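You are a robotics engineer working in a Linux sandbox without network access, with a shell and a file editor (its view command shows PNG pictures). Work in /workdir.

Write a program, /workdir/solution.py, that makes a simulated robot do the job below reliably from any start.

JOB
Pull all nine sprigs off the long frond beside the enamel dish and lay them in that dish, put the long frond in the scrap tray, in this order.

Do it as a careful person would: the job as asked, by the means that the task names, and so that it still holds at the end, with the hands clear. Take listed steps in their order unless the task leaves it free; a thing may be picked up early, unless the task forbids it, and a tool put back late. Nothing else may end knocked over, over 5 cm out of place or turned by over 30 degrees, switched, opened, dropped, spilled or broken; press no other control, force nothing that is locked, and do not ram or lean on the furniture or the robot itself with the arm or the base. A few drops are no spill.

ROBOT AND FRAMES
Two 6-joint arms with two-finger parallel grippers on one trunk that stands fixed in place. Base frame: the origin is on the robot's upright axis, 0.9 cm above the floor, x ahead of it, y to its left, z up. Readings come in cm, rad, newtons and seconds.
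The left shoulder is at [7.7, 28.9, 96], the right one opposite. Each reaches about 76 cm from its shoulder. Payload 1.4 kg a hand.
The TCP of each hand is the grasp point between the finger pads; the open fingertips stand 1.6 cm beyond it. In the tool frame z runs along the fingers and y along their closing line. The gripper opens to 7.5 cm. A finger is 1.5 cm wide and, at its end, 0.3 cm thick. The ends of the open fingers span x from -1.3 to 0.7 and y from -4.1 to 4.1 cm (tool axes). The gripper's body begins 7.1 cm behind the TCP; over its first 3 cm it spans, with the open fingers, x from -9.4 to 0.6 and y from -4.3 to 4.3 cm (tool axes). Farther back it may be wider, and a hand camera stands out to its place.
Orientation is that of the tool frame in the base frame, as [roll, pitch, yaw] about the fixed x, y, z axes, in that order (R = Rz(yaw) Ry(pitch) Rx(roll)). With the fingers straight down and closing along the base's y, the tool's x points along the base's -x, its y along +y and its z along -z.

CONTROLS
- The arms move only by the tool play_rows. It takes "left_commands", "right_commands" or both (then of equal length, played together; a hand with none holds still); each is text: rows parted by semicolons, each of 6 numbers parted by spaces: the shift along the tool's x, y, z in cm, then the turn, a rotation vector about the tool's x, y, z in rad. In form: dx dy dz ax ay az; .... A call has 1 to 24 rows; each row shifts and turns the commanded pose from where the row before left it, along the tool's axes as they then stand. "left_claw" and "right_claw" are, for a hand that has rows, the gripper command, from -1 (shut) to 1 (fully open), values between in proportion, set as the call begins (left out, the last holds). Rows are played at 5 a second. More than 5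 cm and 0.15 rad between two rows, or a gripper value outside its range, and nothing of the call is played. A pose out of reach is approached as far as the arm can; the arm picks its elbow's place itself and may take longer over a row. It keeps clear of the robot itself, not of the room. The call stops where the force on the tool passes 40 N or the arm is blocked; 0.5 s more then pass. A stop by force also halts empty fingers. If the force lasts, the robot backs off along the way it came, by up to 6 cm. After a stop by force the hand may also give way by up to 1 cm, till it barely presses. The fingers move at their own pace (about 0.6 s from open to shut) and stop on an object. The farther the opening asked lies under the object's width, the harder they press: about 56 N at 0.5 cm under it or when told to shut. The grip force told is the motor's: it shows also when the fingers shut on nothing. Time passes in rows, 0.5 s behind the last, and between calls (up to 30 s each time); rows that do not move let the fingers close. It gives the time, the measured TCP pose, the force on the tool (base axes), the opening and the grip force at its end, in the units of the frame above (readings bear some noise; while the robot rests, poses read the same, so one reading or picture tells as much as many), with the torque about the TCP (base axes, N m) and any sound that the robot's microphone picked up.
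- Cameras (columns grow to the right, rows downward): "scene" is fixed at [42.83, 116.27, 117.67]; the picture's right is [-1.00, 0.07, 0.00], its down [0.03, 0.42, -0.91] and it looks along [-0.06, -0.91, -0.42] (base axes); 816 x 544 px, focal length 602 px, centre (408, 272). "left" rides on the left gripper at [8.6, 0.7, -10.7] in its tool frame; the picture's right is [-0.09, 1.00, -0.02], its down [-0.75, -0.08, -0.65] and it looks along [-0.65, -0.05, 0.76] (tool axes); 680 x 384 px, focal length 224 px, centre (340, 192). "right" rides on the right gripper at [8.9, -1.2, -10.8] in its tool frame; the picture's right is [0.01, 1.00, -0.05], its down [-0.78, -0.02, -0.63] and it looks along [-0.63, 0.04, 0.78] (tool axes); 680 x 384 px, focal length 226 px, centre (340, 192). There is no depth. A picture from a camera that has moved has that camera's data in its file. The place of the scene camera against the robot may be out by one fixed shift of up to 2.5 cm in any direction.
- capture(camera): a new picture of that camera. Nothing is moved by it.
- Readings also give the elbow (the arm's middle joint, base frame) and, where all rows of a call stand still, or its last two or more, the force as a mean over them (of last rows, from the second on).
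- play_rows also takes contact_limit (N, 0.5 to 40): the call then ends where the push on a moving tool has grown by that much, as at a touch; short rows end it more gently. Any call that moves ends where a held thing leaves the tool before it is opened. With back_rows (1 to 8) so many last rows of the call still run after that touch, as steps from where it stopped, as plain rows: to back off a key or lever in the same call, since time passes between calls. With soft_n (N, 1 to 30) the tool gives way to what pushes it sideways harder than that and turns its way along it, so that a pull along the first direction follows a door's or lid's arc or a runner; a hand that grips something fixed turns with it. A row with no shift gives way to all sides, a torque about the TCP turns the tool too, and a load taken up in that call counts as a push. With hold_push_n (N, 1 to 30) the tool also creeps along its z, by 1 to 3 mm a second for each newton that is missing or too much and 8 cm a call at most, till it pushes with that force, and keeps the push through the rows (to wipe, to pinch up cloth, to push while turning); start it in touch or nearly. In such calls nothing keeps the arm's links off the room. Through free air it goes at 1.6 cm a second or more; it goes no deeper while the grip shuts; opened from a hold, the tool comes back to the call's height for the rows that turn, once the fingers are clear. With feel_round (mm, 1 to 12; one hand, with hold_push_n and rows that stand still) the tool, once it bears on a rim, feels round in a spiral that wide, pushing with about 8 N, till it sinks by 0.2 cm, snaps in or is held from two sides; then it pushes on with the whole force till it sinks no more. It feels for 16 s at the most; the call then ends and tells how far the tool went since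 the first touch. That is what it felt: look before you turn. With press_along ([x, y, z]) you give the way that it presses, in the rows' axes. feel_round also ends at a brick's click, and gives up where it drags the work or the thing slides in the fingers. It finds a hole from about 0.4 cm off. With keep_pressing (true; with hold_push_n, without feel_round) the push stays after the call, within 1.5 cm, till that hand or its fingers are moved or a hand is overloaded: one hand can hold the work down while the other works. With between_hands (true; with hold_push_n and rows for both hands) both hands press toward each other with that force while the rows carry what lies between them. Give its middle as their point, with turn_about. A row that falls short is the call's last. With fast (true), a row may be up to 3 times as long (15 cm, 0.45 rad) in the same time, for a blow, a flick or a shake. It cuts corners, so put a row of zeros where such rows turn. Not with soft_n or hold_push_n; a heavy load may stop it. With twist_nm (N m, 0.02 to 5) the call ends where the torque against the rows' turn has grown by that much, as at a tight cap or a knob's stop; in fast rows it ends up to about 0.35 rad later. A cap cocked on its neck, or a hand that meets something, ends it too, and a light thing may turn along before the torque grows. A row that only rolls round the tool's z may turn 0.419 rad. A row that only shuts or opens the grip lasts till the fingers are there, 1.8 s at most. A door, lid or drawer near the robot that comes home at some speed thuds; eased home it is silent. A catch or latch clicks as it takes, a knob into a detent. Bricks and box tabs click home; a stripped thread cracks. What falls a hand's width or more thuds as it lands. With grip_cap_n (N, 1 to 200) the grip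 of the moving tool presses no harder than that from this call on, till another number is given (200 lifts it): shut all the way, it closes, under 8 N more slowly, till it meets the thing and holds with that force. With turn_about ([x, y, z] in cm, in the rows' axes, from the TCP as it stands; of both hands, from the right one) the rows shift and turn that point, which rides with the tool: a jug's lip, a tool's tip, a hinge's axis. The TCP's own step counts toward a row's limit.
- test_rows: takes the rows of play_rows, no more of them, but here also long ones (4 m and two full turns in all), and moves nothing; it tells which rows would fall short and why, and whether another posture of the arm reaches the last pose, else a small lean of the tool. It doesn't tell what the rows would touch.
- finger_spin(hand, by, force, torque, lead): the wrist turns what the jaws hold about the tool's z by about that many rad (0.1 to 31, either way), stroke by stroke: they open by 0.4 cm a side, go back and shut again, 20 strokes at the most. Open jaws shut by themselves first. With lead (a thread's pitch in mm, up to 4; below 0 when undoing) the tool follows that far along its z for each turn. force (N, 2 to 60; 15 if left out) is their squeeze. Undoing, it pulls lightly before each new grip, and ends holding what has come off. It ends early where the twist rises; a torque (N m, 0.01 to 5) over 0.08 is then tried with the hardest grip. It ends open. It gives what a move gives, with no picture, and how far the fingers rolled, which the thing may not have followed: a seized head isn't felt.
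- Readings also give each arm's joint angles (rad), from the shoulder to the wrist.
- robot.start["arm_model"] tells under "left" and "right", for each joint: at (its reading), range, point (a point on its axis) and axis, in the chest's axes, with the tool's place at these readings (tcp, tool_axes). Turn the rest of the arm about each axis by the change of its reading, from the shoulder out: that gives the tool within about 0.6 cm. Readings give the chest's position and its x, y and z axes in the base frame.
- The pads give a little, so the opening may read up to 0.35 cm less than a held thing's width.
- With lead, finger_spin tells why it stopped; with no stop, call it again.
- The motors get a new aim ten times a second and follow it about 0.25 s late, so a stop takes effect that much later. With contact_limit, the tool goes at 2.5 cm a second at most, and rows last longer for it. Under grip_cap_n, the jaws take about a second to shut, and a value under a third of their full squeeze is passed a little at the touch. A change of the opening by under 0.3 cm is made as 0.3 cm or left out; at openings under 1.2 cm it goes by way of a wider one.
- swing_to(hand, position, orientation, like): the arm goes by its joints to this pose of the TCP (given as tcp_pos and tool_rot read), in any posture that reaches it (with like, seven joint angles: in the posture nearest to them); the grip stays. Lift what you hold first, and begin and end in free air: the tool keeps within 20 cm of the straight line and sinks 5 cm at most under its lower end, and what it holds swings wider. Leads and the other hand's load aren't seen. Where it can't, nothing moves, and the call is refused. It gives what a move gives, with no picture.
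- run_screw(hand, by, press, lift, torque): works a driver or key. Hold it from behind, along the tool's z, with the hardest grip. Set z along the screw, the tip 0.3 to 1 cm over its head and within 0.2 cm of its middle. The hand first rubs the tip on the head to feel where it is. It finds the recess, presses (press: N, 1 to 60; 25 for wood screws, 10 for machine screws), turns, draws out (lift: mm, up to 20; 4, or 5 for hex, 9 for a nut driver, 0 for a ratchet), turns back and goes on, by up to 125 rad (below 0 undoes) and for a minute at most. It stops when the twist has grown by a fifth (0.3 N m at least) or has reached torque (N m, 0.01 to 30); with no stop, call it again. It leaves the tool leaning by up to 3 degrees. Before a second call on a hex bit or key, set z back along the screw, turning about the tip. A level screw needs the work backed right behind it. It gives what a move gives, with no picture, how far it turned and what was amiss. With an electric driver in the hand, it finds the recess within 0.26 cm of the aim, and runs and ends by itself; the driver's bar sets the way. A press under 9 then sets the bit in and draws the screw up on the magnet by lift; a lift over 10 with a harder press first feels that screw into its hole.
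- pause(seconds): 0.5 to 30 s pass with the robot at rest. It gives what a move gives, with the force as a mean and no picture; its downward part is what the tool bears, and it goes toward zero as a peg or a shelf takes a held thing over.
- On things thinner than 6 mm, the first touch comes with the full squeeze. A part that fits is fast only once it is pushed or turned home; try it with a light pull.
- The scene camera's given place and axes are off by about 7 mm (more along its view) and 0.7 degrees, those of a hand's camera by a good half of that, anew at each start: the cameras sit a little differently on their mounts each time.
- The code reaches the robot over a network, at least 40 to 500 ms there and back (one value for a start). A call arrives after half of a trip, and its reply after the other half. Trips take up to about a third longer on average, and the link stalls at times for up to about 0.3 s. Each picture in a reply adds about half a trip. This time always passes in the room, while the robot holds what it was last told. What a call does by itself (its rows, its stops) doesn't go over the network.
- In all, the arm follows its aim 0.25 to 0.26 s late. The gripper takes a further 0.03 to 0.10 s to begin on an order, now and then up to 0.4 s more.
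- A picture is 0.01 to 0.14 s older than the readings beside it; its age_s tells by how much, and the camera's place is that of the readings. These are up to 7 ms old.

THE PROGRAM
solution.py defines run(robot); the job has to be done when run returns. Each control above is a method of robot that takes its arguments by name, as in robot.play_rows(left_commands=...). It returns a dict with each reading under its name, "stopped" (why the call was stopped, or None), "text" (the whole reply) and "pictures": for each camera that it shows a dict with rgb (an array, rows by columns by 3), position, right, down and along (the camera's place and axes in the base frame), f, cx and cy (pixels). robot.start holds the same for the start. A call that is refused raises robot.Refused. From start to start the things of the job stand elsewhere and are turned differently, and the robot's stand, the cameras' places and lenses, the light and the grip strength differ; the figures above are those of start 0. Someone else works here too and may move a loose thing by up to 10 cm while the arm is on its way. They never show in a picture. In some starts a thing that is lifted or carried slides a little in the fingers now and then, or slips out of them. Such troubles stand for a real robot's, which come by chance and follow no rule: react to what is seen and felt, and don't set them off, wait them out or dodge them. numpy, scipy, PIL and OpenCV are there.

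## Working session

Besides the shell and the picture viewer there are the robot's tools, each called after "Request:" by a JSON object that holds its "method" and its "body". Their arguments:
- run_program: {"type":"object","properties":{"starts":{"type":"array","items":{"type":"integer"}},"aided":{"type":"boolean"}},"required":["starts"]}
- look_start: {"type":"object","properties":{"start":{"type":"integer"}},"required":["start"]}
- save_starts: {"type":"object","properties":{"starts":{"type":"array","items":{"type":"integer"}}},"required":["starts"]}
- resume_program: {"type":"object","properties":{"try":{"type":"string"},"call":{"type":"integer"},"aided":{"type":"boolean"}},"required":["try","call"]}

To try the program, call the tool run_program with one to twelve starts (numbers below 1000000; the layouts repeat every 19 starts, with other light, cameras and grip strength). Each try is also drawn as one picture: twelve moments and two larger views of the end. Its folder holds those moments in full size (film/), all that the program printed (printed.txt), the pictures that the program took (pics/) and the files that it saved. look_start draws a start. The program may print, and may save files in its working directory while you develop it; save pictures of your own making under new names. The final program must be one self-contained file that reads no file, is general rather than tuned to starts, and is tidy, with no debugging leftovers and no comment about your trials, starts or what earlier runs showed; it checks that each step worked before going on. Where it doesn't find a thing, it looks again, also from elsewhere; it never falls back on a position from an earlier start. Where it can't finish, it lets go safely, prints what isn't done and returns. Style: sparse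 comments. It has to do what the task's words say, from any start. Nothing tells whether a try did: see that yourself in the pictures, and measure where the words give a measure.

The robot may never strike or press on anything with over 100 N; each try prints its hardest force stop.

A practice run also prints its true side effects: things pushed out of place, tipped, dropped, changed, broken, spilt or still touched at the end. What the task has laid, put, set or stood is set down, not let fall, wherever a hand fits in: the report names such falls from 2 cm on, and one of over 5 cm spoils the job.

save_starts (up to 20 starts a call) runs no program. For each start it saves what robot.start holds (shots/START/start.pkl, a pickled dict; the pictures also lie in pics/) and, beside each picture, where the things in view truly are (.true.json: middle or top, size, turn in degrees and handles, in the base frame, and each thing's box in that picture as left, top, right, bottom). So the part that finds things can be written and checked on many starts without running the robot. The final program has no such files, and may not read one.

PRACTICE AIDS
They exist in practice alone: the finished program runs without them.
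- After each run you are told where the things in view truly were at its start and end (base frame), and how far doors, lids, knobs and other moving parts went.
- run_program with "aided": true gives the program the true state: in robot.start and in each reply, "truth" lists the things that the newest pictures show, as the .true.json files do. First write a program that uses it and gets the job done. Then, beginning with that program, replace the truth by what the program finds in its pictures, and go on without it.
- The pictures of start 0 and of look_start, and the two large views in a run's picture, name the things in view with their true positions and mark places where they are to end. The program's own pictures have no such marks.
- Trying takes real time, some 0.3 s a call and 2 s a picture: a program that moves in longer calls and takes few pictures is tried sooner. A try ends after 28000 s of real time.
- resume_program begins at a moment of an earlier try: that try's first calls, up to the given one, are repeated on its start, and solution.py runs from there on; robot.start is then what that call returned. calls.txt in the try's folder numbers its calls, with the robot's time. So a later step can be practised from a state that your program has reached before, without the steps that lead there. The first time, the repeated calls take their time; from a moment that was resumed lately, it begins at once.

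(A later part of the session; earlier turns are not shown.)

View /workdir/v/a.png

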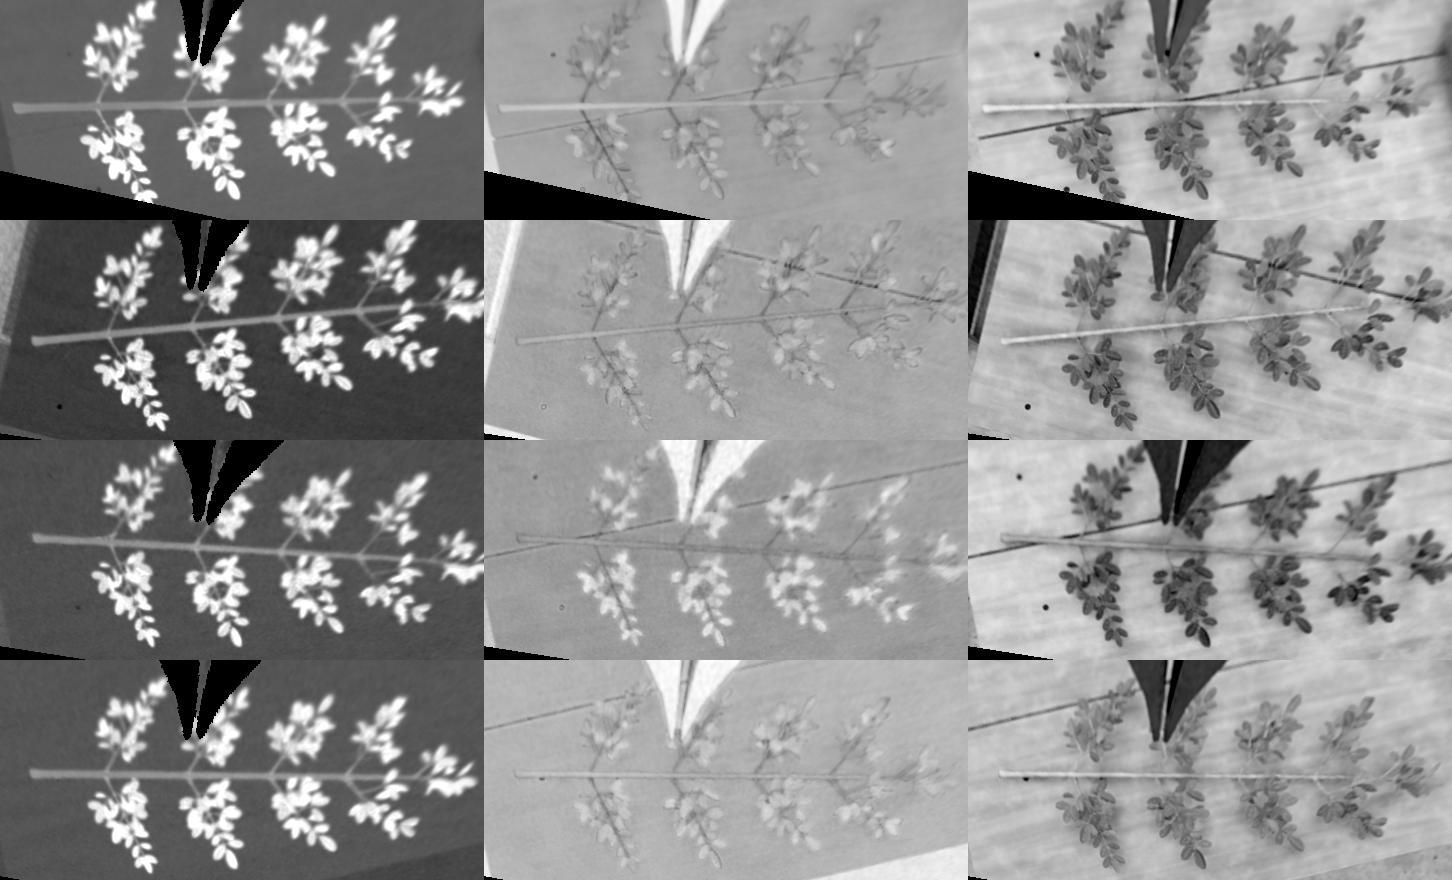

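```bash
cd /workdir && ls -la . parts dev runs | head -120 && cat parts/p1_geom.py
```

```text
.:
total 44
drwxr-xr-x  9 agent agent 4096 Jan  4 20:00 .
drwxr-xr-x 22 root  root  4096 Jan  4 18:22 ..
drwxr-xr-x  2 agent agent 4096 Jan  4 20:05 dev
drwxr-xr-x  2 agent agent 4096 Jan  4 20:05 parts
drwxr-xr-x  2 agent agent 4096 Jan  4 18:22 pics
drwxr-xr-x 21 agent agent 4096 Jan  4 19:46 runs
drwxr-xr-x 41 agent agent 4096 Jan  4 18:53 shots
-rw-r--r--  1 agent agent 7284 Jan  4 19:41 solution.py
drwxr-xr-x  3 agent agent 4096 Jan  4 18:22 start0
drwxr-xr-x  2 agent agent 4096 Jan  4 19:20 v

dev:
total 92
drwxr-xr-x 2 agent agent 4096 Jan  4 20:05 .
drwxr-xr-x 9 agent agent 4096 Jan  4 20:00 ..
-rw-r--r-- 1 agent agent 2237 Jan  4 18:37 base.py
-rw-r--r-- 1 agent agent 1748 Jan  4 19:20 dense.py
-rw-r--r-- 1 agent agent 1523 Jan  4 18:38 e1.py
-rw-r--r-- 1 agent agent 1841 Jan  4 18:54 e2.py
-rw-r--r-- 1 agent agent 1477 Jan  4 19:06 e3.py
-rw-r--r-- 1 agent agent 2342 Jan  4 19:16 e4.py
-rw-r--r-- 1 agent agent 2298 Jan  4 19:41 e5.py
-rw-r--r-- 1 agent agent  146 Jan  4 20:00 env.py
-rw-r--r-- 1 agent agent  643 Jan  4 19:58 ev.py
-rw-r--r-- 1 agent agent 2749 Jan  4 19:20 exp_lib.py
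-rw-r--r-- 1 agent agent 1361 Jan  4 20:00 hdr.py
-rw-r--r-- 1 agent agent 1057 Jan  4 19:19 lag.py
-rw-r--r-- 1 agent agent  500 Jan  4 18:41 mont.py
-rw-r--r-- 1 agent agent  485 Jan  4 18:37 reach.py
-rw-r--r-- 1 agent agent 1238 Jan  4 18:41 rect.py
-rw-r--r-- 1 agent agent 5074 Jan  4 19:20 sfm.py
-rw-r--r-- 1 agent agent  976 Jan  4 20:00 t1.py
-rw-r--r-- 1 agent agent  822 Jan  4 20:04 t2.py
-rw-r--r-- 1 agent agent 1621 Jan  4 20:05 t3.py
-rw-r--r-- 1 agent agent  806 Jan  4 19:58 top.py

parts:
total 36
drwxr-xr-x 2 agent agent 4096 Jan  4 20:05 .
drwxr-xr-x 9 agent agent 4096 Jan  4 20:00 ..
-rw-r--r-- 1 agent agent 7291 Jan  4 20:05 p1_geom.py
-rw-r--r-- 1 agent agent 8122 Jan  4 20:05 p2_arm.py
-rw-r--r-- 1 agent agent 8219 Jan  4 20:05 p3_vessel.py

runs:
total 84
drwxr-xr-x 21 agent agent 4096 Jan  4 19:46 .
drwxr-xr-x  9 agent agent 4096 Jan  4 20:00 ..
drwxr-xr-x  3 agent agent 4096 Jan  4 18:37 002_start6
drwxr-xr-x  4 agent agent 4096 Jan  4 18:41 003_start7
drwxr-xr-x  4 agent agent 4096 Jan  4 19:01 005_start7
drwxr-xr-x  4 agent agent 4096 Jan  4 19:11 006_start7
drwxr-xr-x  4 agent agent 4096 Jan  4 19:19 007_start11
drwxr-xr-x  4 agent agent 4096 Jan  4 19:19 007_start13
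drwxr-xr-x  4 agent agent 4096 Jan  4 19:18 007_start4
drwxr-xr-x  4 agent agent 4096 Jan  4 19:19 007_start5
drwxr-xr-x  4 agent agent 4096 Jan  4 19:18 007_start6
drwxr-xr-x  4 agent agent 4096 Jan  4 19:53 008_start1
drwxr-xr-x  4 agent agent 4096 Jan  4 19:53 008_start10
drwxr-xr-x  4 agent agent 4096 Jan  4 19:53 008_start14
drwxr-xr-x  4 agent agent 4096 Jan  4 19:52 008_start15
drwxr-xr-x  4 agent agent 4096 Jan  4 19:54 008_start16
drwxr-xr-x  4 agent agent 4096 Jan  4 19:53 008_start17
drwxr-xr-x  4 agent agent 4096 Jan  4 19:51 008_start2
drwxr-xr-x  4 agent agent 4096 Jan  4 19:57 008_start3
drwxr-xr-x  4 agent agent 4096 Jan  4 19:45 008_start8
drwxr-xr-x  4 agent agent 4096 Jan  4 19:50 008_start9
"""Pull the sprigs off the frond, lay them in the enamel dish, put the stem in the scrap tray.

The right hand learns the frond's shape from several pictures and holds it by its butt just
over the dish. The left hand lines up on one sprig after another by its own camera, pulls it
off and lays it down; then it takes the bare stem over. Lengths are in cm, angles in rad.
"""
import itertools

import cv2
import numpy as np
from scipy import ndimage
from scipy.optimize import least_squares
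from scipy.spatial.transform import Rotation

UP = np.array([0.0, 0.0, 1.0])
FINGERS_DOWN = np.diag([-1.0, 1.0, -1.0])
FULL_OPENING = 7.5
FINGERTIP = np.array([0.0, 0.0, 1.6])


class Setback(Exception):
    """A step did not work out."""


# ---------------------------------------------------------------- geometry

def unit(v):
    v = np.asarray(v, float)
    return v / (np.linalg.norm(v, axis=-1, keepdims=True) + 1e-12)


def dot(a, b):
    return (a * b).sum(-1)


def wrap(angle):
    return (angle + np.pi) % (2 * np.pi) - np.pi


def heading(angle):
    return np.array([np.cos(angle), np.sin(angle), 0.0])


def rot(vector):
    return cv2.Rodrigues(np.array(vector, float))[0]


def rotvec(matrix):
    return Rotation.from_matrix(matrix).as_rotvec()


def lifted(xy, z=0.0):
    xy = np.asarray(xy, float)
    return np.concatenate([xy, np.full(xy.shape[:-1] + (1,), z)], -1)


def convex(xy):
    return cv2.convexHull(np.float32(xy))[:, 0].astype(float)


def plane_grid(x_range, y_range, per_cm, z=0.0):
    x, y = np.meshgrid(np.arange(*x_range, 1 / per_cm), np.arange(*y_range, 1 / per_cm))
    return np.dstack([x, y, np.full_like(x, z)])


def blur(image, sigma):
    return cv2.GaussianBlur(np.float32(image), (0, 0), sigma)


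def disc(radius):
    return cv2.getStructuringElement(cv2.MORPH_ELLIPSE, (2 * int(round(radius)) + 1,) * 2)


class Pose:
    def __init__(self, p=(0.0, 0.0, 0.0), R=np.eye(3)):
        self.p, self.R = np.array(p, float), np.array(R, float)

    @staticmethod
    def level(p, yaw):
        return Pose(p, rot(yaw * UP))

    def __call__(self, points):
        return np.asarray(points, float) @ self.R.T + self.p

    def __matmul__(self, other):
        return Pose(self(other.p), self.R @ other.R)

    @property
    def inverse(self):
        return Pose(-self.p @ self.R, self.R.T)

    @property
    def yaw(self):
        return np.arctan2(self.R[1, 0], self.R[0, 0])

    def shifted(self, by):
        return Pose(self.p + by, self.R)

    def turned(self, vector, about):
        turn = rot(vector)
        return Pose(about + turn @ (self.p - about), turn @ self.R)


def hand_at(tips, yaw, lean=0.0, side_lean=0.0):
    """Tool pose with the fingertips at a point and the camera looking toward yaw."""
    R = rot(yaw * UP) @ rot([side_lean, 0, 0]) @ rot([0, -lean, 0]) @ FINGERS_DOWN
    return Pose(tips - R @ FINGERTIP, R)


def hand_yaw(tool):
    return np.arctan2(-tool.R[1, 0] - tool.R[0, 1], tool.R[1, 1] - tool.R[0, 0])


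def hand_path(start, goal, count):
    """Poses along a straight line; the hand turns by way of facing ahead, as its wrist needs."""
    yaws = hand_yaw(start), hand_yaw(goal)
    first, last = (rot(-yaw * UP) @ pose.R for yaw, pose in zip(yaws, (start, goal)))
    tilt = rotvec(first.T @ last)
    return [Pose(start.p + part * (goal.p - start.p), rot(yaw * UP) @ first @ rot(part * tilt))
            for part, yaw in zip(np.linspace(0, 1, count + 1), np.linspace(*yaws, count + 1))]


class HandShape:
    """Boxes in the tool frame round the fingers, body, wrist and camera."""

    def __init__(self, opening):
        half = opening / 2
        boxes = np.array([
            [-3.0, 0.7, half + 0.9, -1.2, 1.0], [-6.0, 0.7, min(half + 2.0, 4.8), -4.0, -1.2],
            [-8.5, 0.7, min(half + 3.0, 4.8), -7.1, -4.0], [-9.5, 0.7, 4.6, -10.2, -7.1],
            [-8.0, -0.8, 3.6, -15.0, -10.2], [-10.0, 1.2, 5.6, -28.0, -15.0],
            [7.0, 10.6, 2.6, -12.6, -9.0], [0.0, 7.0, 1.2, -12.5, -10.0]])
        self.low = np.c_[boxes[:, 0], -boxes[:, 2], boxes[:, 3]]
        self.high = np.c_[boxes[:, 1], boxes[:, 2], boxes[:, 4]]
        parts = np.array(list(itertools.product((0, 0.5, 1), repeat=3)))
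        self.points = (self.low[:, None] + parts * (self.high - self.low)[:, None]).reshape(-1, 3)

    def distance(self, tool, points):
        local = tool.inverse(points)[:, None]
        outside = np.maximum(self.low - local, local - self.high)
        inside = np.minimum(outside.max(-1), 0)
        return (np.linalg.norm(np.maximum(outside, 0), axis=-1) + inside).min()


class Chain:
    """Closed-form inverse kinematics of one arm."""

    LEAST_ELBOW = 0.70

    def __init__(self, start, side):
        model = start["arm_model"][side]
        chest = Pose(start["chest position"], np.array(start["chest axes"]).T)
        limits = np.array(model["range"], float)
        free = limits[:, 1] > limits[:, 0]
        self.low, self.high = limits[free].T.copy()
        self.low[2] = self.LEAST_ELBOW
        points = chest(model["point"])[free]
        axes = (np.array(model["axis"], float) @ chest.R.T)[free]
        tool = chest @ Pose(model["tcp"], np.array(model["tool_axes"]).T)
        wrist = points[5] + axes[5] * dot(points[4] - points[5], axes[5])
        self.base = np.r_[points[0, :2], points[1, 2]]
        self.offset = np.linalg.norm(points[1] - self.base)
        self.links = np.linalg.norm(np.diff(np.vstack([points[1:4], wrist]), axis=0), axis=1)
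        self.wrist = tool.inverse(wrist)
        _, _, pitch, _, sway = self.wrist_frame(tool.p, tool.R)
        self.signs = np.sign(dot(axes, np.array([UP, pitch, pitch, pitch, sway, -tool.R[:, 2]])))
        self.zero = 0.0
        self.zero = np.array(model["at"], float)[free] - self.joints(tool.p, tool.R)

    def wrist_frame(self, p, R):
        wrist = p + R @ self.wrist - self.base
        radial = unit(wrist * [1, 1, 0])
        pitch = np.cross(UP, radial)
        link = unit(R[..., 2] - pitch * dot(R[..., 2], pitch)[..., None])
        return wrist, radial, pitch, link, np.cross(link, pitch)

    def joints(self, p, R):
        wrist, radial, pitch, link, sway = self.wrist_frame(p, R)
        upper, fore, last = self.links
        end = wrist - last * link
        out, up = dot(end, radial) - self.offset, end[..., 2]
        cosine = (out ** 2 + up ** 2 - upper ** 2 - fore ** 2) / (2 * upper * fore)
        elbow = np.arccos(np.clip(cosine, -1, 1)) - np.maximum(cosine - 1, 0)
        shoulder = np.arctan2(out, up) - np.arctan2(fore * np.sin(elbow), upper + fore * np.cos(elbow))
        return self.zero + self.signs * np.stack([
            np.arctan2(radial[..., 1], radial[..., 0]), shoulder, elbow,
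            np.pi - np.arctan2(dot(link, radial), -link[..., 2]) - shoulder - elbow,
            np.arcsin(np.clip(dot(R[..., 2], pitch), -1, 1)),
            np.arctan2(-dot(sway, R[..., 1]), -dot(sway, R[..., 0]))], -1)

    def slack(self, p, R):
        """Angle left to the nearest joint limit; below zero the pose is out of reach."""
        q = self.joints(p, R)
        return np.minimum(q - self.low, self.high - q).min(-1)

    def wrist_axes(self, tool):
        _, _, pitch, _, sway = self.wrist_frame(tool.p, tool.R)
        return np.array([pitch, sway, tool.R[:, 2]])
```

```bash
cd /workdir && cat parts/p2_arm.py parts/p3_vessel.py
```

```text
# ---------------------------------------------------------------- robot

class View:
    """One picture with its camera, and colour measures balanced on the grey gripper."""

    def __init__(self, picture, camera, tool, opening, wrist_axes):
        self.camera, self.tool, self.opening, self.wrist_axes = camera, tool, opening, wrist_axes
        self.f = float(picture["f"])
        self.centre = np.array([picture["cx"], picture["cy"]], float) - 0.5
        self.rgb = np.asarray(picture["rgb"])  #dbg
        logs = np.log(blur(picture["rgb"], 0.6) + 8)
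        self.light = logs @ np.float32([0.4, 0.4, 0.2])
        body = tool(plane_grid((-3.5, -1.5), (-2.5, 2.5), 4, -9.3))
        grey = np.nanmedian(self.sample(logs, body).reshape(-1, 3), 0)
        logs -= grey
        self.green = logs @ np.float32([-0.75, 1, -0.25])
        self.blue = logs @ np.float32([-0.6, -0.4, 1])
        self.leaf = np.clip((self.green - 0.08) / 0.26, 0, 1)
        dull = (np.abs(blur(self.green, 1)) < 0.12) & (np.abs(blur(self.blue, 1)) < 0.13)
        self.light -= grey.mean()
        dull &= self.light < 0.45
        self.hidden = cv2.morphologyEx(np.uint8(dull), cv2.MORPH_OPEN, disc(1)) & self.hand_outline()

    def hand_outline(self):
        mask = np.zeros(self.light.shape, np.uint8)
        half = self.opening / 2
        parts = [list(itertools.product((-9.5, 1.0), (-6, 6), (-11.5, -6.6)))]
        for side in (-1, 1):
            ends = itertools.product((-1.6, 1.1), (side * (half - 0.5), side * (half + 0.9)), (2.1,))
            roots = itertools.product((-9.5, 1.1), (side * (half - 0.5), side * (half + 4)), (-7.1,))
            parts.append(list(ends) + list(roots))
        for corners in parts:
            cv2.fillConvexPoly(mask, np.int32(convex(self.pixels(self.tool(corners)))), 1)
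        return mask

    def pixels(self, points):
        local = self.camera.inverse(points)
        return self.centre + self.f * local[..., :2] / np.maximum(local[..., 2:], 0.05)

    def rays(self, pixels):
        return unit(lifted((pixels - self.centre) / self.f, 1.0) @ self.camera.R.T)

    def sample(self, image, points):
        """The image at a grid of points in the room; nan outside the picture."""
        return cv2.remap(np.float32(image), np.float32(self.pixels(points)), None,
                         cv2.INTER_LINEAR, borderValue=(np.nan,) * 4)

    def unhidden(self, image, margin=1):
        return np.where(cv2.dilate(self.hidden, disc(margin)) > 0, np.nan, image)


class Arm:
    """Moves one arm in poses that allow for the measured skew of its wrist."""

    def __init__(self, robot, side):
        self.robot, self.side = robot, side
        self.chain = Chain(robot.start, side)
        self.skew = np.zeros(3)
        self.camera_shift = np.zeros(3)
        self.sounds = []
        self.read(robot.start)
        self.command = self.reading

    def read(self, reply):
        angles = reply[self.side + "_tool_rot"]
        self.reading = Pose(reply[self.side + "_tcp_pos"], Rotation.from_euler("xyz", angles).as_matrix())
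        self.opening = float(reply[self.side + "_gripper_width"])
        for line in reply["text"].splitlines():
            if line.startswith("heard:"):
                self.sounds += line[6:].replace(",", " ").split()
                note("     HEARD", self.side, line)  #dbg

    def skewed(self, pose, way=1):
        return pose.turned(way * self.skew @ self.chain.wrist_axes(pose), pose.p)

    @property
    def pose(self):
        return self.skewed(self.reading)

    @property
    def aim(self):
        return self.skewed(self.command)

    def slack(self, pose):
        pose = self.skewed(pose, -1)
        return float(self.chain.slack(pose.p, pose.R))

    def play(self, rows, **options):
        text = "; ".join(" ".join(f"{value:.5f}" for value in row) for row in rows)
        reply = self.robot.play_rows(**{self.side + "_commands": text}, **options)
        self.read(reply)
        if reply["stopped"]:
            note("     STOPPED", self.side, reply["stopped"])  #dbg
            self.command = self.reading
        return not reply["stopped"]

    def move(self, pose, speed=15.0):
        """Go straight to a pose; False if the robot stopped on the way."""
        start, goal = self.command, self.skewed(pose, -1)
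        turn = 8 * max(np.linalg.norm(rotvec(a.R.T @ b.R)) for a, b in itertools.pairwise(hand_path(start, goal, 8)))
        count = int(np.ceil(max(np.linalg.norm(goal.p - start.p) * 5 / speed, turn / min(0.13, 0.012 * speed), 1)))
        path = hand_path(start, goal, count)
        rows = [np.r_[(b.p - a.p) @ a.R, rotvec(a.R.T @ b.R)] for a, b in itertools.pairwise(path)]
        for first in range(0, count, 24):
            self.command = path[min(first + 24, count)]
            if not self.play(rows[first:first + 24]):
                return False
        if np.linalg.norm(self.reading.p - goal.p) > 1.3: note("     SHORT", self.side, self.reading.p - goal.p, self.slack(pose))  #dbg
        return True

    def shift(self, by, speed=6.0):
        return self.move(self.aim.shifted(by), speed)

    def settle(self, pose, speed=6.0, within=0.12, tries=4):
        """Go to a pose and work off the lag that the joints' friction leaves."""
        if np.linalg.norm(pose.p - self.pose.p) > 1.5 and not self.move(pose, speed):
            return False
        for attempt in range(tries):
            miss = pose.p - self.pose.p
            turn = np.linalg.norm(rotvec(self.aim.R.T @ pose.R))
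            if np.abs(miss).max() < within and turn < 0.015:
                break
            lead = np.clip(self.aim.p + miss * (0.8 if attempt > 1 else 1) - pose.p, -1.3, 1.3)
            if not self.move(pose.shifted(lead), speed):
                return False
        return np.linalg.norm(pose.p - self.pose.p) < 0.6

    def touch_down(self, deepest):
        """Sink in small steps till the hand stops following, then take the push off."""
        held_up = 0
        while self.command.p[2] > deepest - 1.2 and held_up < 2:
            before = self.reading.p[2]
            self.shift(-0.25 * UP)
            stuck = before - self.reading.p[2] < 0.07 and self.reading.p[2] - self.command.p[2] > 0.3
            held_up = held_up + 1 if stuck else 0
        self.shift((self.reading.p[2] - self.command.p[2] - 0.15) * UP)
        return held_up == 2

    def open(self, width):
        claw = float(np.clip(2 * width / FULL_OPENING - 1, -1, 1))
        self.play([np.zeros(6)] * 2, **{self.side + "_claw": claw})

    def grip(self, force):
        for _ in range(3):
            before = self.opening
            self.play([np.zeros(6)] * 2, grip_cap_n=force, **{self.side + "_claw": -1})
            if abs(self.opening - before) < 0.12:
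                break
        return self.opening

    def look(self):
        picture = self.robot.capture(camera=self.side)["pictures"][self.side]
        return self.view(picture)

    def view(self, picture):
        axes = Rotation.from_matrix(np.array([picture[k] for k in ("right", "down", "along")], float).T)
        mount = (self.reading.inverse @ Pose(picture["position"], axes.as_matrix())).shifted(self.camera_shift)
        tool = self.pose
        return View(picture, tool @ mount, tool, self.opening, self.chain.wrist_axes(tool))

    def viewpoint(self, spot, yaw, height, ahead=0.35):
        """A reachable pose whose camera, that high over a spot, sees it that far off the tool's z."""
        outward = np.cross(unit((spot - self.chain.base) * [1, 1, 0]), UP)
        for lean in np.arange(-0.15, 1.0, 0.05):
            R = rot(lean * outward) @ rot(yaw * UP) @ FINGERS_DOWN
            ray = R @ [-np.sin(ahead), 0, np.cos(ahead)]
            pose = Pose(spot + ray * height / ray[2] - R @ [8.8, 0, -10.8], R)
            if self.slack(pose) > 0.06:
                return pose
        return None

    def look_at(self, spot, yaw, height, ahead=0.35):
        pose = self.viewpoint(np.asarray(spot, float), yaw, height, ahead)
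        if pose is None:
            return None
        self.move(pose)
        return self.look()


# ---------------------------------------------------------------- camera calibration, dish and tray

def fingertip_shift(views):
    """How far the camera sits from its stated mount, judged by the wide-open fingertips."""
    view, per_cm = views[0], 40
    light = np.max([v.light for v in views], 0)
    tips, rays = [], []
    for side in (-1, 1):
        tip = np.array([0.2, side * (view.opening / 2 + 0.13), FINGERTIP[2]])
        grid = tip + plane_grid((-3, 3), (-4, 3), per_cm)[..., [2, 0, 1]]
        patch = np.exp(np.nan_to_num(view.sample(light, view.tool(grid)), nan=1.0))
        across, along, _ = np.moveaxis(plane_grid((-1, 1), (-1.4, 0.5), per_cm), -1, 0)
        wedge = (along < 0) & (np.abs(across - 0.1 * side * along) < 0.15 - 0.25 * along)
        fit = cv2.matchTemplate(np.minimum(patch, 2.2), -blur(wedge, 3), cv2.TM_CCOEFF_NORMED)
        _, score, _, (left, top) = cv2.minMaxLoc(fit)
        window = np.s_[top:top + wedge.shape[0], left:left + wedge.shape[1]]
        level = (np.median(patch[window][wedge]) + np.median(patch[window][along > 0.2])) / 2
        parts, _ = ndimage.label(patch[window] < level)
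        finger = grid[window][parts == np.bincount(parts[wedge], minlength=2)[1:].argmax() + 1]
        if score < 0.7 or len(finger) == 0:
            return None
        end = finger[finger[:, 2] > finger[:, 2].max() - 0.15]
        tips.append(tip)
        rays.append(np.r_[end[:, :2].mean(0), end[:, 2].max()])
    camera = view.tool.inverse(view.camera.p)
    across = [np.eye(3) - np.outer(ray, ray) for ray in unit(rays - camera)]
    return np.linalg.solve(sum(across), sum(a @ tip for a, tip in zip(across, tips))) - camera


def best_placement(image, grid, template, yaws):
    """Slide and turn template(xy), which is centred on the origin, over an image of a plane grid."""
    step = grid[0, 1, 0] - grid[0, 0, 0]
    half = int(26 / step)
    patch = np.dstack(np.meshgrid(*[step * np.arange(-half, half + 1)] * 2))
    padded = np.pad(np.float32(np.nan_to_num(image)), half)
    best = (-np.inf, None, 0.0)
    for yaw in yaws:
        weights = np.float32(template(patch @ rot(yaw * UP)[:2, :2]))
        _, score, _, (column, row) = cv2.minMaxLoc(cv2.matchTemplate(padded, weights, cv2.TM_CCORR))
        if score > best[0]:
            best = (score, grid[row, column], yaw)
    return best[0], Pose.level(*best[1:])


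class Vessel:
    """A shallow rounded box; its frame lies under its middle, with x along its length."""

    half = corner = height = None
    floor = 0.4

    def edge_distance(self, xy):
        beyond = np.abs(xy[..., :2]) - self.half + self.corner
        return np.linalg.norm(np.maximum(beyond, 0), axis=-1) + np.minimum(beyond.max(-1), 0) - self.corner

    def outline(self):
        points, normals = [], []
        for quarter in range(4):
            out, along = heading(quarter * np.pi / 2), heading((quarter + 1) * np.pi / 2)
            inner = lifted(self.half - self.corner)
            first, last = (out - along) * inner, (out + along) * inner
            line = np.linspace(first, last, int(np.linalg.norm(last - first) / 0.6))
            bend = [heading((quarter + part) * np.pi / 2) for part in (0.25, 0.5, 0.75)]
            points += list(line) + [last] * len(bend)
            normals += [out] * len(line) + bend
        return np.array(points) + self.corner * np.array(normals), np.array(normals)

    def find(self, view, heights, x_range=(15, 80), y_range=(-35, 100)):
        """Search a stretch of the bench at the given heights; None if the vessel isn't seen."""
        found = []
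        for z in heights:
            grid = plane_grid(x_range, y_range, 2, z)
            found.append(best_placement(self.evidence(view, grid), grid, self.template,
                                        np.radians(np.arange(10, 171, 4))))
        return self.fit(view, max(found, key=lambda item: item[0])[1], tilt=0.05, lift=3.0)

    def fit(self, view, pose, tilt=0.02, lift=0.7):
        """Draw a pose onto the vessel's edge in a picture; None if too little of the edge agrees."""
        outline, normals = self.outline()
        spread = np.array([3.0, 3.0, lift, tilt, tilt, 0.1])

        def moved(x):
            return pose.turned(x[3:] * spread[3:], view.tool.p).shifted(x[:3] * spread[:3])

        x = np.zeros(6)
        for search in (2.6, 1.4, 0.7):
            now = moved(x)
            points = self.visible_edge(outline, normals, now.inverse(view.camera.p))
            offsets = np.arange(-search, search, 0.04)
            response = self.edge_response(view, now(points[:, None] + offsets[:, None] * normals[:, None]))
            in_view = np.isfinite(response[:, np.abs(offsets) < 0.5]).all(1)
            response = np.nan_to_num(response)
            seen = in_view & (response.max(1) > 1)
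            if seen.sum() < 30:
                return None
            near_peak = np.abs(offsets - offsets[response.argmax(1), None]) < 0.4
            weight = np.maximum(response - response.max(1, keepdims=True) / 2, 1e-9) * near_peak
            edge = view.pixels(now(points + (weight @ offsets / weight.sum(1))[:, None] * normals))[seen]
            along = view.pixels(now(points + 0.1 * np.cross(UP, normals))) - view.pixels(now(points))
            across = unit(along[:, ::-1] * [1, -1])[seen]

            def misses(x):
                return dot(view.pixels(moved(x)(points[seen])) - edge, across)

            x = least_squares(lambda x: np.r_[softened(misses(x), 2.5 * search) / 1.5, x], x).x
        agree = np.abs(misses(x)) < 2.0
        sides = np.abs(normals[seen][agree]).sum(0)[:2]
        self.last = (agree.sum(), in_view.sum(), np.abs(misses(x))[agree].mean().round(2), edge[agree])  #dbg
        return moved(x) if agree.sum() > 0.65 * in_view.sum() and sides.min() > 7 else None


class Dish(Vessel):
    """Known by its blue rim."""

    half, corner, height = np.array([14.35, 9.85]), 2.4, 2.9

    def evidence(self, view, grid):
        ridge = cv2.morphologyEx(view.blue, cv2.MORPH_TOPHAT, disc(6)) > 0.12
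        return blur(np.nan_to_num(view.sample(cv2.dilate(np.uint8(ridge & (view.blue > 0.05)), disc(1)),
                                              grid + self.height * UP)), 1.5)

    def template(self, xy):
        distance = np.abs(self.edge_distance(xy))
        return (distance < 0.6) - 0.2 * ((distance > 2) & (distance < 4))

    def visible_edge(self, outline, normals, camera):
        return outline + self.height * UP

    def edge_response(self, view, lines):
        return (view.sample(view.unhidden(view.blue, 3), lines) + 0.05) / 0.12


class Tray(Vessel):
    """Known by its dark shape on the bench."""

    half, corner, height = np.array([19.0, 6.0]), 1.8, 3.5

    def darkness(self, view):
        dark = np.clip((0.85 - view.light) / 0.4, 0, 1) * np.clip((view.blue + 0.17) / 0.1, 0, 1)
        return np.where(view.hand_outline() > 0, np.nan, dark * np.clip((0.2 - view.green) / 0.1, 0, 1))

    def evidence(self, view, grid):
        return view.sample(self.darkness(view), grid + self.height / 2 * UP) - 0.5

    def template(self, xy):
        distance = self.edge_distance(xy)
        return (distance < 0) - 1.2 * ((distance > 1.5) & (distance < 4.5))

    def visible_edge(self, outline, normals, camera):
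        return outline + self.height * UP * (dot(camera - outline, normals) < 0)[:, None]

    def edge_response(self, view, lines):
        dark = view.sample(self.darkness(view), lines)
        return -50 * ndimage.gaussian_filter1d(dark, 3, axis=1, order=1, mode="nearest")


def wrist_skew(views, poses):
    """The turn about the wrist's axes that brings sightings of one thing level and together."""
    def misses(x):
        out = [x[:3] / 0.08]
        for view, pose in zip(views, poses):
            pose = pose.turned(x[:3] @ view.wrist_axes, view.tool.p)
            out += [(pose.p - x[3:6]) / 0.3, rotvec(pose.R @ rot(-x[6] * UP)) / 0.012]
        return np.concatenate(out)

    x = least_squares(misses, np.r_[0, 0, 0, poses[-1].p, poses[-1].yaw]).x
    note("   skew", np.degrees(x[:3]), "misses", np.abs(misses(x)).max())  #dbg
    return x[:3], Pose.level(x[3:6], x[6]), np.abs(misses(x)).max() < 4
```

```bash
cd /workdir && cat dev/env.py dev/hdr.py dev/t3.py dev/mont.py; echo ------; cat dev/sfm.py; echo -----; cat dev/dense.py
```

```text
import glob
for f in sorted(glob.glob('/workdir/parts/p*.py')): exec(compile(open(f).read(), f, 'exec'))
exec(open('/workdir/dev/hdr.py').read())
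import pickle, time, warnings, glob, json, sys
np.set_printoptions(linewidth=200, suppress=True, precision=2)
def note(*a): print(*[np.round(x, 2) if isinstance(x, (float, np.floating)) else x for x in a])
def load(path):
    L = pickle.load(open(path + '/log.pkl', 'rb')); cur = {}; out = []
    for r in L:
        cur = {**cur, **r}; out.append(cur)
    return out
def things(r, name): return [x for x in r['truth'] if x['name'] == name]
def true_frond(r):
    f = things(r, 'long frond')[0]; a = np.radians(f['yaw'])
    return Pose.level(np.array(f['centre']) - 16.5*heading(a) - .3*UP, a)
class Fake:
    def __init__(s, start): s.start = start
def view_of(arm, r):
    arm.read({**r, 'text': ''}); return arm.view(r['pictures'][arm.side])
def u8(x, lo, hi):
    return cv2.cvtColor(np.uint8(np.clip((np.nan_to_num(np.float32(x), nan=lo) - lo) / (hi - lo), 0, 1) * 255), cv2.COLOR_GRAY2BGR)
def sheet(ims, cols, path='v/a.png', scale=1):
    h = max(i.shape[0] for i in ims); w = max(i.shape[1] for i in ims)
    ims = [np.pad(i, ((0, h - i.shape[0]), (0, w - i.shape[1]), (0, 0))) for i in ims]
    while len(ims) % cols: ims.append(ims[0] * 0)
    o = np.vstack([np.hstack(ims[i:i + cols]) for i in range(0, len(ims), cols)])
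    cv2.imwrite(path, cv2.resize(o, None, fx=scale, fy=scale, interpolation=cv2.INTER_AREA if scale < 1 else cv2.INTER_CUBIC))
exec(open('dev/env.py').read())
S=[]
for n in range(39):
    d=pickle.load(open(f'shots/{n}/start.pkl','rb'))
    for s in('left','right'):
        sh=fingertip_shift([view_of(Arm(Fake(d),s),d)])
        if sh is not None: S.append(sh)
S=np.array(S);print(len(S),np.median(S,0),S.mean(0),S.std(0),np.abs(S).max(0))
ims=[]
for n in (4,5,6,11,13):
    L=load(f'runs/007_start{n}');a=Arm(Fake(L[0]),'left');D=Dish();T=Tray()
    R=[r for r in L if r['tag'] in('dish','tray')]
    print(n,'single',[fingertip_shift([view_of(a,r)]) for r in R[:2]+R[-1:]])
    a.camera_shift=fingertip_shift([view_of(a,r) for r in R]);print('  shift',a.camera_shift)
    V=[view_of(a,r) for r in [L[0]]+R];t0=time.time();P=[]
    for v in V:
        P.append(D.find(v,(71,73,75,77,79)))
        if P[-1]: print('   ',P[-1].p,np.degrees(P[-1].yaw).round(1),np.degrees(P[-1].R[:2,2]),*D.last[:3])
    a.skew,dish,ok=wrist_skew([v for v,p in zip(V,P) if p],[p for p in P if p])
    t=things(L[0],'enamel dish')[0];print('  dish err',dish.p-t['centre']+[0,0,1.5],(np.degrees(dish.yaw)-t['yaw']).round(1),'t',round(time.time()-t0,1))
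    v=view_of(a,R[-1]);p=T.find(v,[dish.p[2]]);t=things(R[-1],'scrap tray')[-1]
    if p: print('  tray err',p.p-t['centre']+[0,0,1.8],(np.degrees(p.yaw)-t['yaw']).round(1),np.degrees(p.R[:2,2]),*T.last[:3],t['size'])
    for O,v,p in((T,v,p),(D,V[1],P[1])):
        im=v.rgb[...,::-1].copy();o,nr=O.outline()
        if p:
            for q in v.pixels(p(O.visible_edge(o,nr,p.inverse(v.camera.p)))): cv2.circle(im,tuple(np.int32(np.round(q))),0,(0,0,255))
        ims.append(im[:260])
sheet(ims[:4],2,scale=1.1)
import sys,cv2,numpy as np,glob
out,cols,scale=sys.argv[1],int(sys.argv[2]),float(sys.argv[3])
fs=sys.argv[4:]
ims=[cv2.imread(f) for f in fs]
h,w=ims[0].shape[:2]
ims=[cv2.resize(i,(int(w*scale),int(h*scale)),interpolation=cv2.INTER_AREA if scale<1 else cv2.INTER_CUBIC) for i in ims]
for f,i in zip(fs,ims): cv2.putText(i,f.split('/')[-1][:-4],(4,14),0,.5,(0,0,255),1)
while len(ims)%cols: ims.append(ims[0]*0)
cv2.imwrite(out,np.vstack([np.hstack(ims[r:r+cols]) for r in range(0,len(ims),cols)]))
------
exec(open('dev/base.py').read()); exec(open('dev/exp_lib.py').read())
import time, sys
from scipy.optimize import least_squares
from scipy import ndimage
np.set_printoptions(linewidth=200,suppress=True,precision=2)
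class View:
    def __init__(s, r, cam):
        p=r['pictures'][cam]
        s.rgb=np.asarray(p['rgb']); s.p=np.array(p['position'],float)
        s.R=Rot.from_matrix(np.array([p['right'],p['down'],p['along']],float).T).as_matrix()
        s.f=p['f']; s.c=np.array([p['cx'],p['cy']])-0.5
        if cam!='scene': s.tcp,s.tool=pose(r,cam)
        g=np.log(cv2.GaussianBlur(s.rgb.astype(np.float32),(0,0),0.6)+8)
        s.green=g[...,1]-0.75*g[...,0]-0.25*g[...,2]
        s.grey=g@np.float32([.4,.4,.2])
    def px(s,P):
        d=(P-s.p)@s.R
        return s.c+s.f*d[...,:2]/np.maximum(d[...,2:],1e-3)
    def rays(s,uv):
        d=np.concatenate([(uv-s.c)/s.f,np.ones(uv.shape[:-1]+(1,))],-1)@s.R.T
        return d/np.linalg.norm(d,axis=-1,keepdims=True)
    def sample(s,img,P):
        m=s.px(P).astype(np.float32)
        return cv2.remap(img,m,None,cv2.INTER_LINEAR,borderValue=(np.nan,)*3 if img.dtype!=np.uint8 else 0)
def grid(o,u,S,x0=-5,x1=45,y=13):
    gx,gy=np.meshgrid(np.arange(x0,x1,1/S),np.arange(-y,y,1/S))
    return o+gx[...,None]*u+gy[...,None]*np.cross(UP,u)
def tracks(V,P):
    ims=[];ok=[];gs=[]
    for v in V:
        g=v.sample(v.grey,P);good=np.isfinite(g);g=np.where(good,g,np.nanmedian(g)).astype(np.float32)
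        gr=np.nan_to_num(v.sample(v.green,P)); gr=np.clip(gr-np.median(gr[good])-.15,0,.3)*good
        gs.append(cv2.GaussianBlur(gr.astype(np.float32),(0,0),3))
        g=g-cv2.GaussianBlur(g,(0,0),6)
        g=g/np.sqrt(cv2.GaussianBlur(g*g,(0,0),8)+.03**2)
        ims.append(np.clip(128+45*g,0,255).astype(np.uint8));ok.append(cv2.erode(good.astype(np.uint8),np.ones((15,15))))
    T=[]
    for i,v in enumerate(V):
        pts=cv2.goodFeaturesToTrack(ims[i],250,0.05,7,mask=ok[i],blockSize=7)[:,0]
        t=np.full((len(pts),len(V),2),np.nan)
        for j,w in enumerate(V):
            q=pts;good=np.ones(len(pts),bool)
            if j!=i:
                sh=np.array(cv2.minMaxLoc(cv2.matchTemplate(np.pad(gs[j],30),gs[i],cv2.TM_CCORR))[3],np.float32)-30
                kw=dict(winSize=(13,13),maxLevel=2,flags=cv2.OPTFLOW_USE_INITIAL_FLOW)
                q,st,er=cv2.calcOpticalFlowPyrLK(ims[i],ims[j],pts,pts+sh,**kw)
                b,st2,_=cv2.calcOpticalFlowPyrLK(ims[j],ims[i],q,q-sh,**kw)
                good=(st[:,0]>0)&(st2[:,0]>0)&(np.linalg.norm(b-pts,axis=1)<.5)&(er[:,0]<22)
                good&=ndimage.map_coordinates(ok[j],q.T[::-1],order=0)>0
            W=P[0,0]+q[:,:1]*(P[0,1]-P[0,0])+q[:,1:]*(P[1,0]-P[0,0])
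            t[good,j]=w.px(W)[good]
        T.append(t[np.isfinite(t[...,0]).sum(1)>=3])
    return np.concatenate(T)
def triangulate(V,T):
    seen=np.isfinite(T[...,0]);A=np.zeros((len(T),3,3));b=np.zeros((len(T),3))
    for j,v in enumerate(V):
        d=v.rays(np.nan_to_num(T[:,j]));M=(np.eye(3)-d[:,:,None]*d[:,None])*seen[:,j,None,None]
        A+=M;b+=M@v.p
    X=np.linalg.solve(A,b[...,None])[...,0]
    return X,np.nan_to_num(np.stack([v.px(X) for v in V],1)-T)
def adjust(V,T,base,x0,dist=False):
    n=len(V)
    def apply(x):
        for j,(v,(p,R)) in enumerate(zip(V,base)):
            e=x[4+6*j:10+6*j];Q=rot(v.tool@x[:3]*.07+e[:3]*.012)
            v.R=Q@R;v.p=v.tcp+Q@(p-v.tcp)+e[3:]*.2
    def und(x):
        d=(T-V[0].c)/V[0].f
        return V[0].c+V[0].f*d*(1+.05*dist*x[3]*(d*d).sum(-1,keepdims=True))
    def res(x):
        apply(x);X,e=triangulate(V,und(x))
        e=e.reshape(len(T),-1)/.4
        e=e/np.sqrt(1+(e*e).sum(1,keepdims=True)/8)
        return np.r_[e.ravel(),x]
    def res0(x):
        apply(x);X,e=triangulate(V,T)
        return np.r_[e.ravel(),x]
    x=least_squares(res0,x0,loss='soft_l1',max_nfev=8).x
    x=least_squares(res,x,max_nfev=15).x
    apply(x);X,e=triangulate(V,und(x))
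    return x,X,np.abs(e).max((1,2))
if __name__=='__main__':
  out=[]
  for n in (4,5,6,11,13):
    L=load(f'runs/007_start{n}')
    V=[View(r,'right') for r in L if r['tag'] in('over','survey')]
    b,a,u,w=frond(L[0]);t0=time.time()
    P=grid(b+[0,0,.4],u,10);base=[(v.p,v.R) for v in V];x=np.zeros(4+6*len(V))
    for it in range(2):
        T=tracks(V,P);x,X,e=adjust(V,T,base,x,it==1)
    good=e<.6
    gr=np.nanmedian([v.sample(cv2.dilate(v.green,np.ones((9,9))),X[None])[0] for v in V],0)
    bench=good&(gr<np.nanmedian(V[0].sample(V[0].green,P))+.15)&(abs(X[:,2]-b[2])<3)
    B=X[bench]-(b+16*u-[0,0,.3])
    pl=least_squares(lambda k:B[:,2]-B[:,:2]@k[:2]-k[2],[0,0,0],loss='cauchy',f_scale=.1)
    print(n,len(T),good.sum(),'med e',np.median(e).round(2),'rot',np.degrees(x[:3]*.07),'k1',(x[3]*.05).round(4),'bench',bench.sum(),np.degrees(pl.x[:2]),pl.x[2].round(2),np.median(abs(pl.fun)).round(2),'t',round(time.time()-t0,1))
    print('    per view rot sd',np.degrees(x[4:].reshape(-1,6)[:,:3]*.012).std(0),'pos sd',(x[4:].reshape(-1,6)[:,3:]*.2).std(0))
    pickle.dump(([(v.p,v.R) for v in V],pl.x),open(f'v/ba{n}.pkl','wb'))
-----
exec(open('dev/sfm.py').read().split("if __name__")[0])
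import warnings; warnings.simplefilter('ignore')
out=[]
for n in (4,5,6):
    L=load(f'runs/007_start{n}')
    V=[View(r,'right') for r in L if r['tag'] in('over','survey')]
    b,a,u,w=frond(L[0]);t0=time.time()
    poses,pl=pickle.load(open(f'v/ba{n}.pkl','rb'))
    c=b+16*u-[0,0,.3-pl[2]];nrm=unit([-pl[0],-pl[1],1]);Q=rot(np.cross(nrm,UP))
    for v,(p,R) in zip(V,poses): v.p=c+Q@(p-c);v.R=Q@R
    o=b.copy();o[2]=c[2];S=16
    P=grid(o,u,S,-3,43,11)
    V=V[1:]
    F=[]
    for v in V:
        f=np.dstack([v.green*2,v.grey,v.grey*0]).astype(np.float32)
        f-=np.nanmedian(v.sample(f,P).reshape(-1,3),0);F.append(f)
    zs=np.arange(0,2.3,.1);C=[];G=[]
    for z in zs:
        A=np.array([v.sample(f,P+[0,0,z])[...,:2] for v,f in zip(V,F)])
        Wt=np.array([np.maximum((v.p-P)[...,2]/np.linalg.norm(v.p-P,axis=-1),0)**3 for v in V],np.float32)*np.isfinite(A[...,0])+1e-6
        A=np.nan_to_num(A);k=Wt
        for it in range(3):
            m=(A*k[...,None]).sum(0)/k.sum(0)[...,None];d=((A-m)**2).sum(-1);k=Wt/(d+.02)
        cost=(Wt*d/(d+.04)).sum(0)/Wt.sum(0)
        C.append(cv2.GaussianBlur(cost.astype(np.float32),(0,0),S*.25)+.25*cv2.GaussianBlur(cost.astype(np.float32),(0,0),1));G.append(m)
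    k=np.argmin(C,0);G=np.take_along_axis(np.array(G),k[None,...,None],0)[0];Z=zs[k]
    leaf=G[...,0]>.45*np.percentile(G[...,0],95)
    im=cv2.applyColorMap((Z/2.2*255).astype(np.uint8),cv2.COLORMAP_JET)*leaf[...,None]
    im2=np.dstack([np.clip(130+G[...,1]*150,0,255),np.clip(130+G[...,1]*150+G[...,0]*100,0,255),np.clip(130+G[...,1]*150,0,255)]).astype(np.uint8)
    out.append(np.hstack([im,im2])[::-1]);print(time.time()-t0)
cv2.imwrite('v/a.png',np.vstack(out))
```

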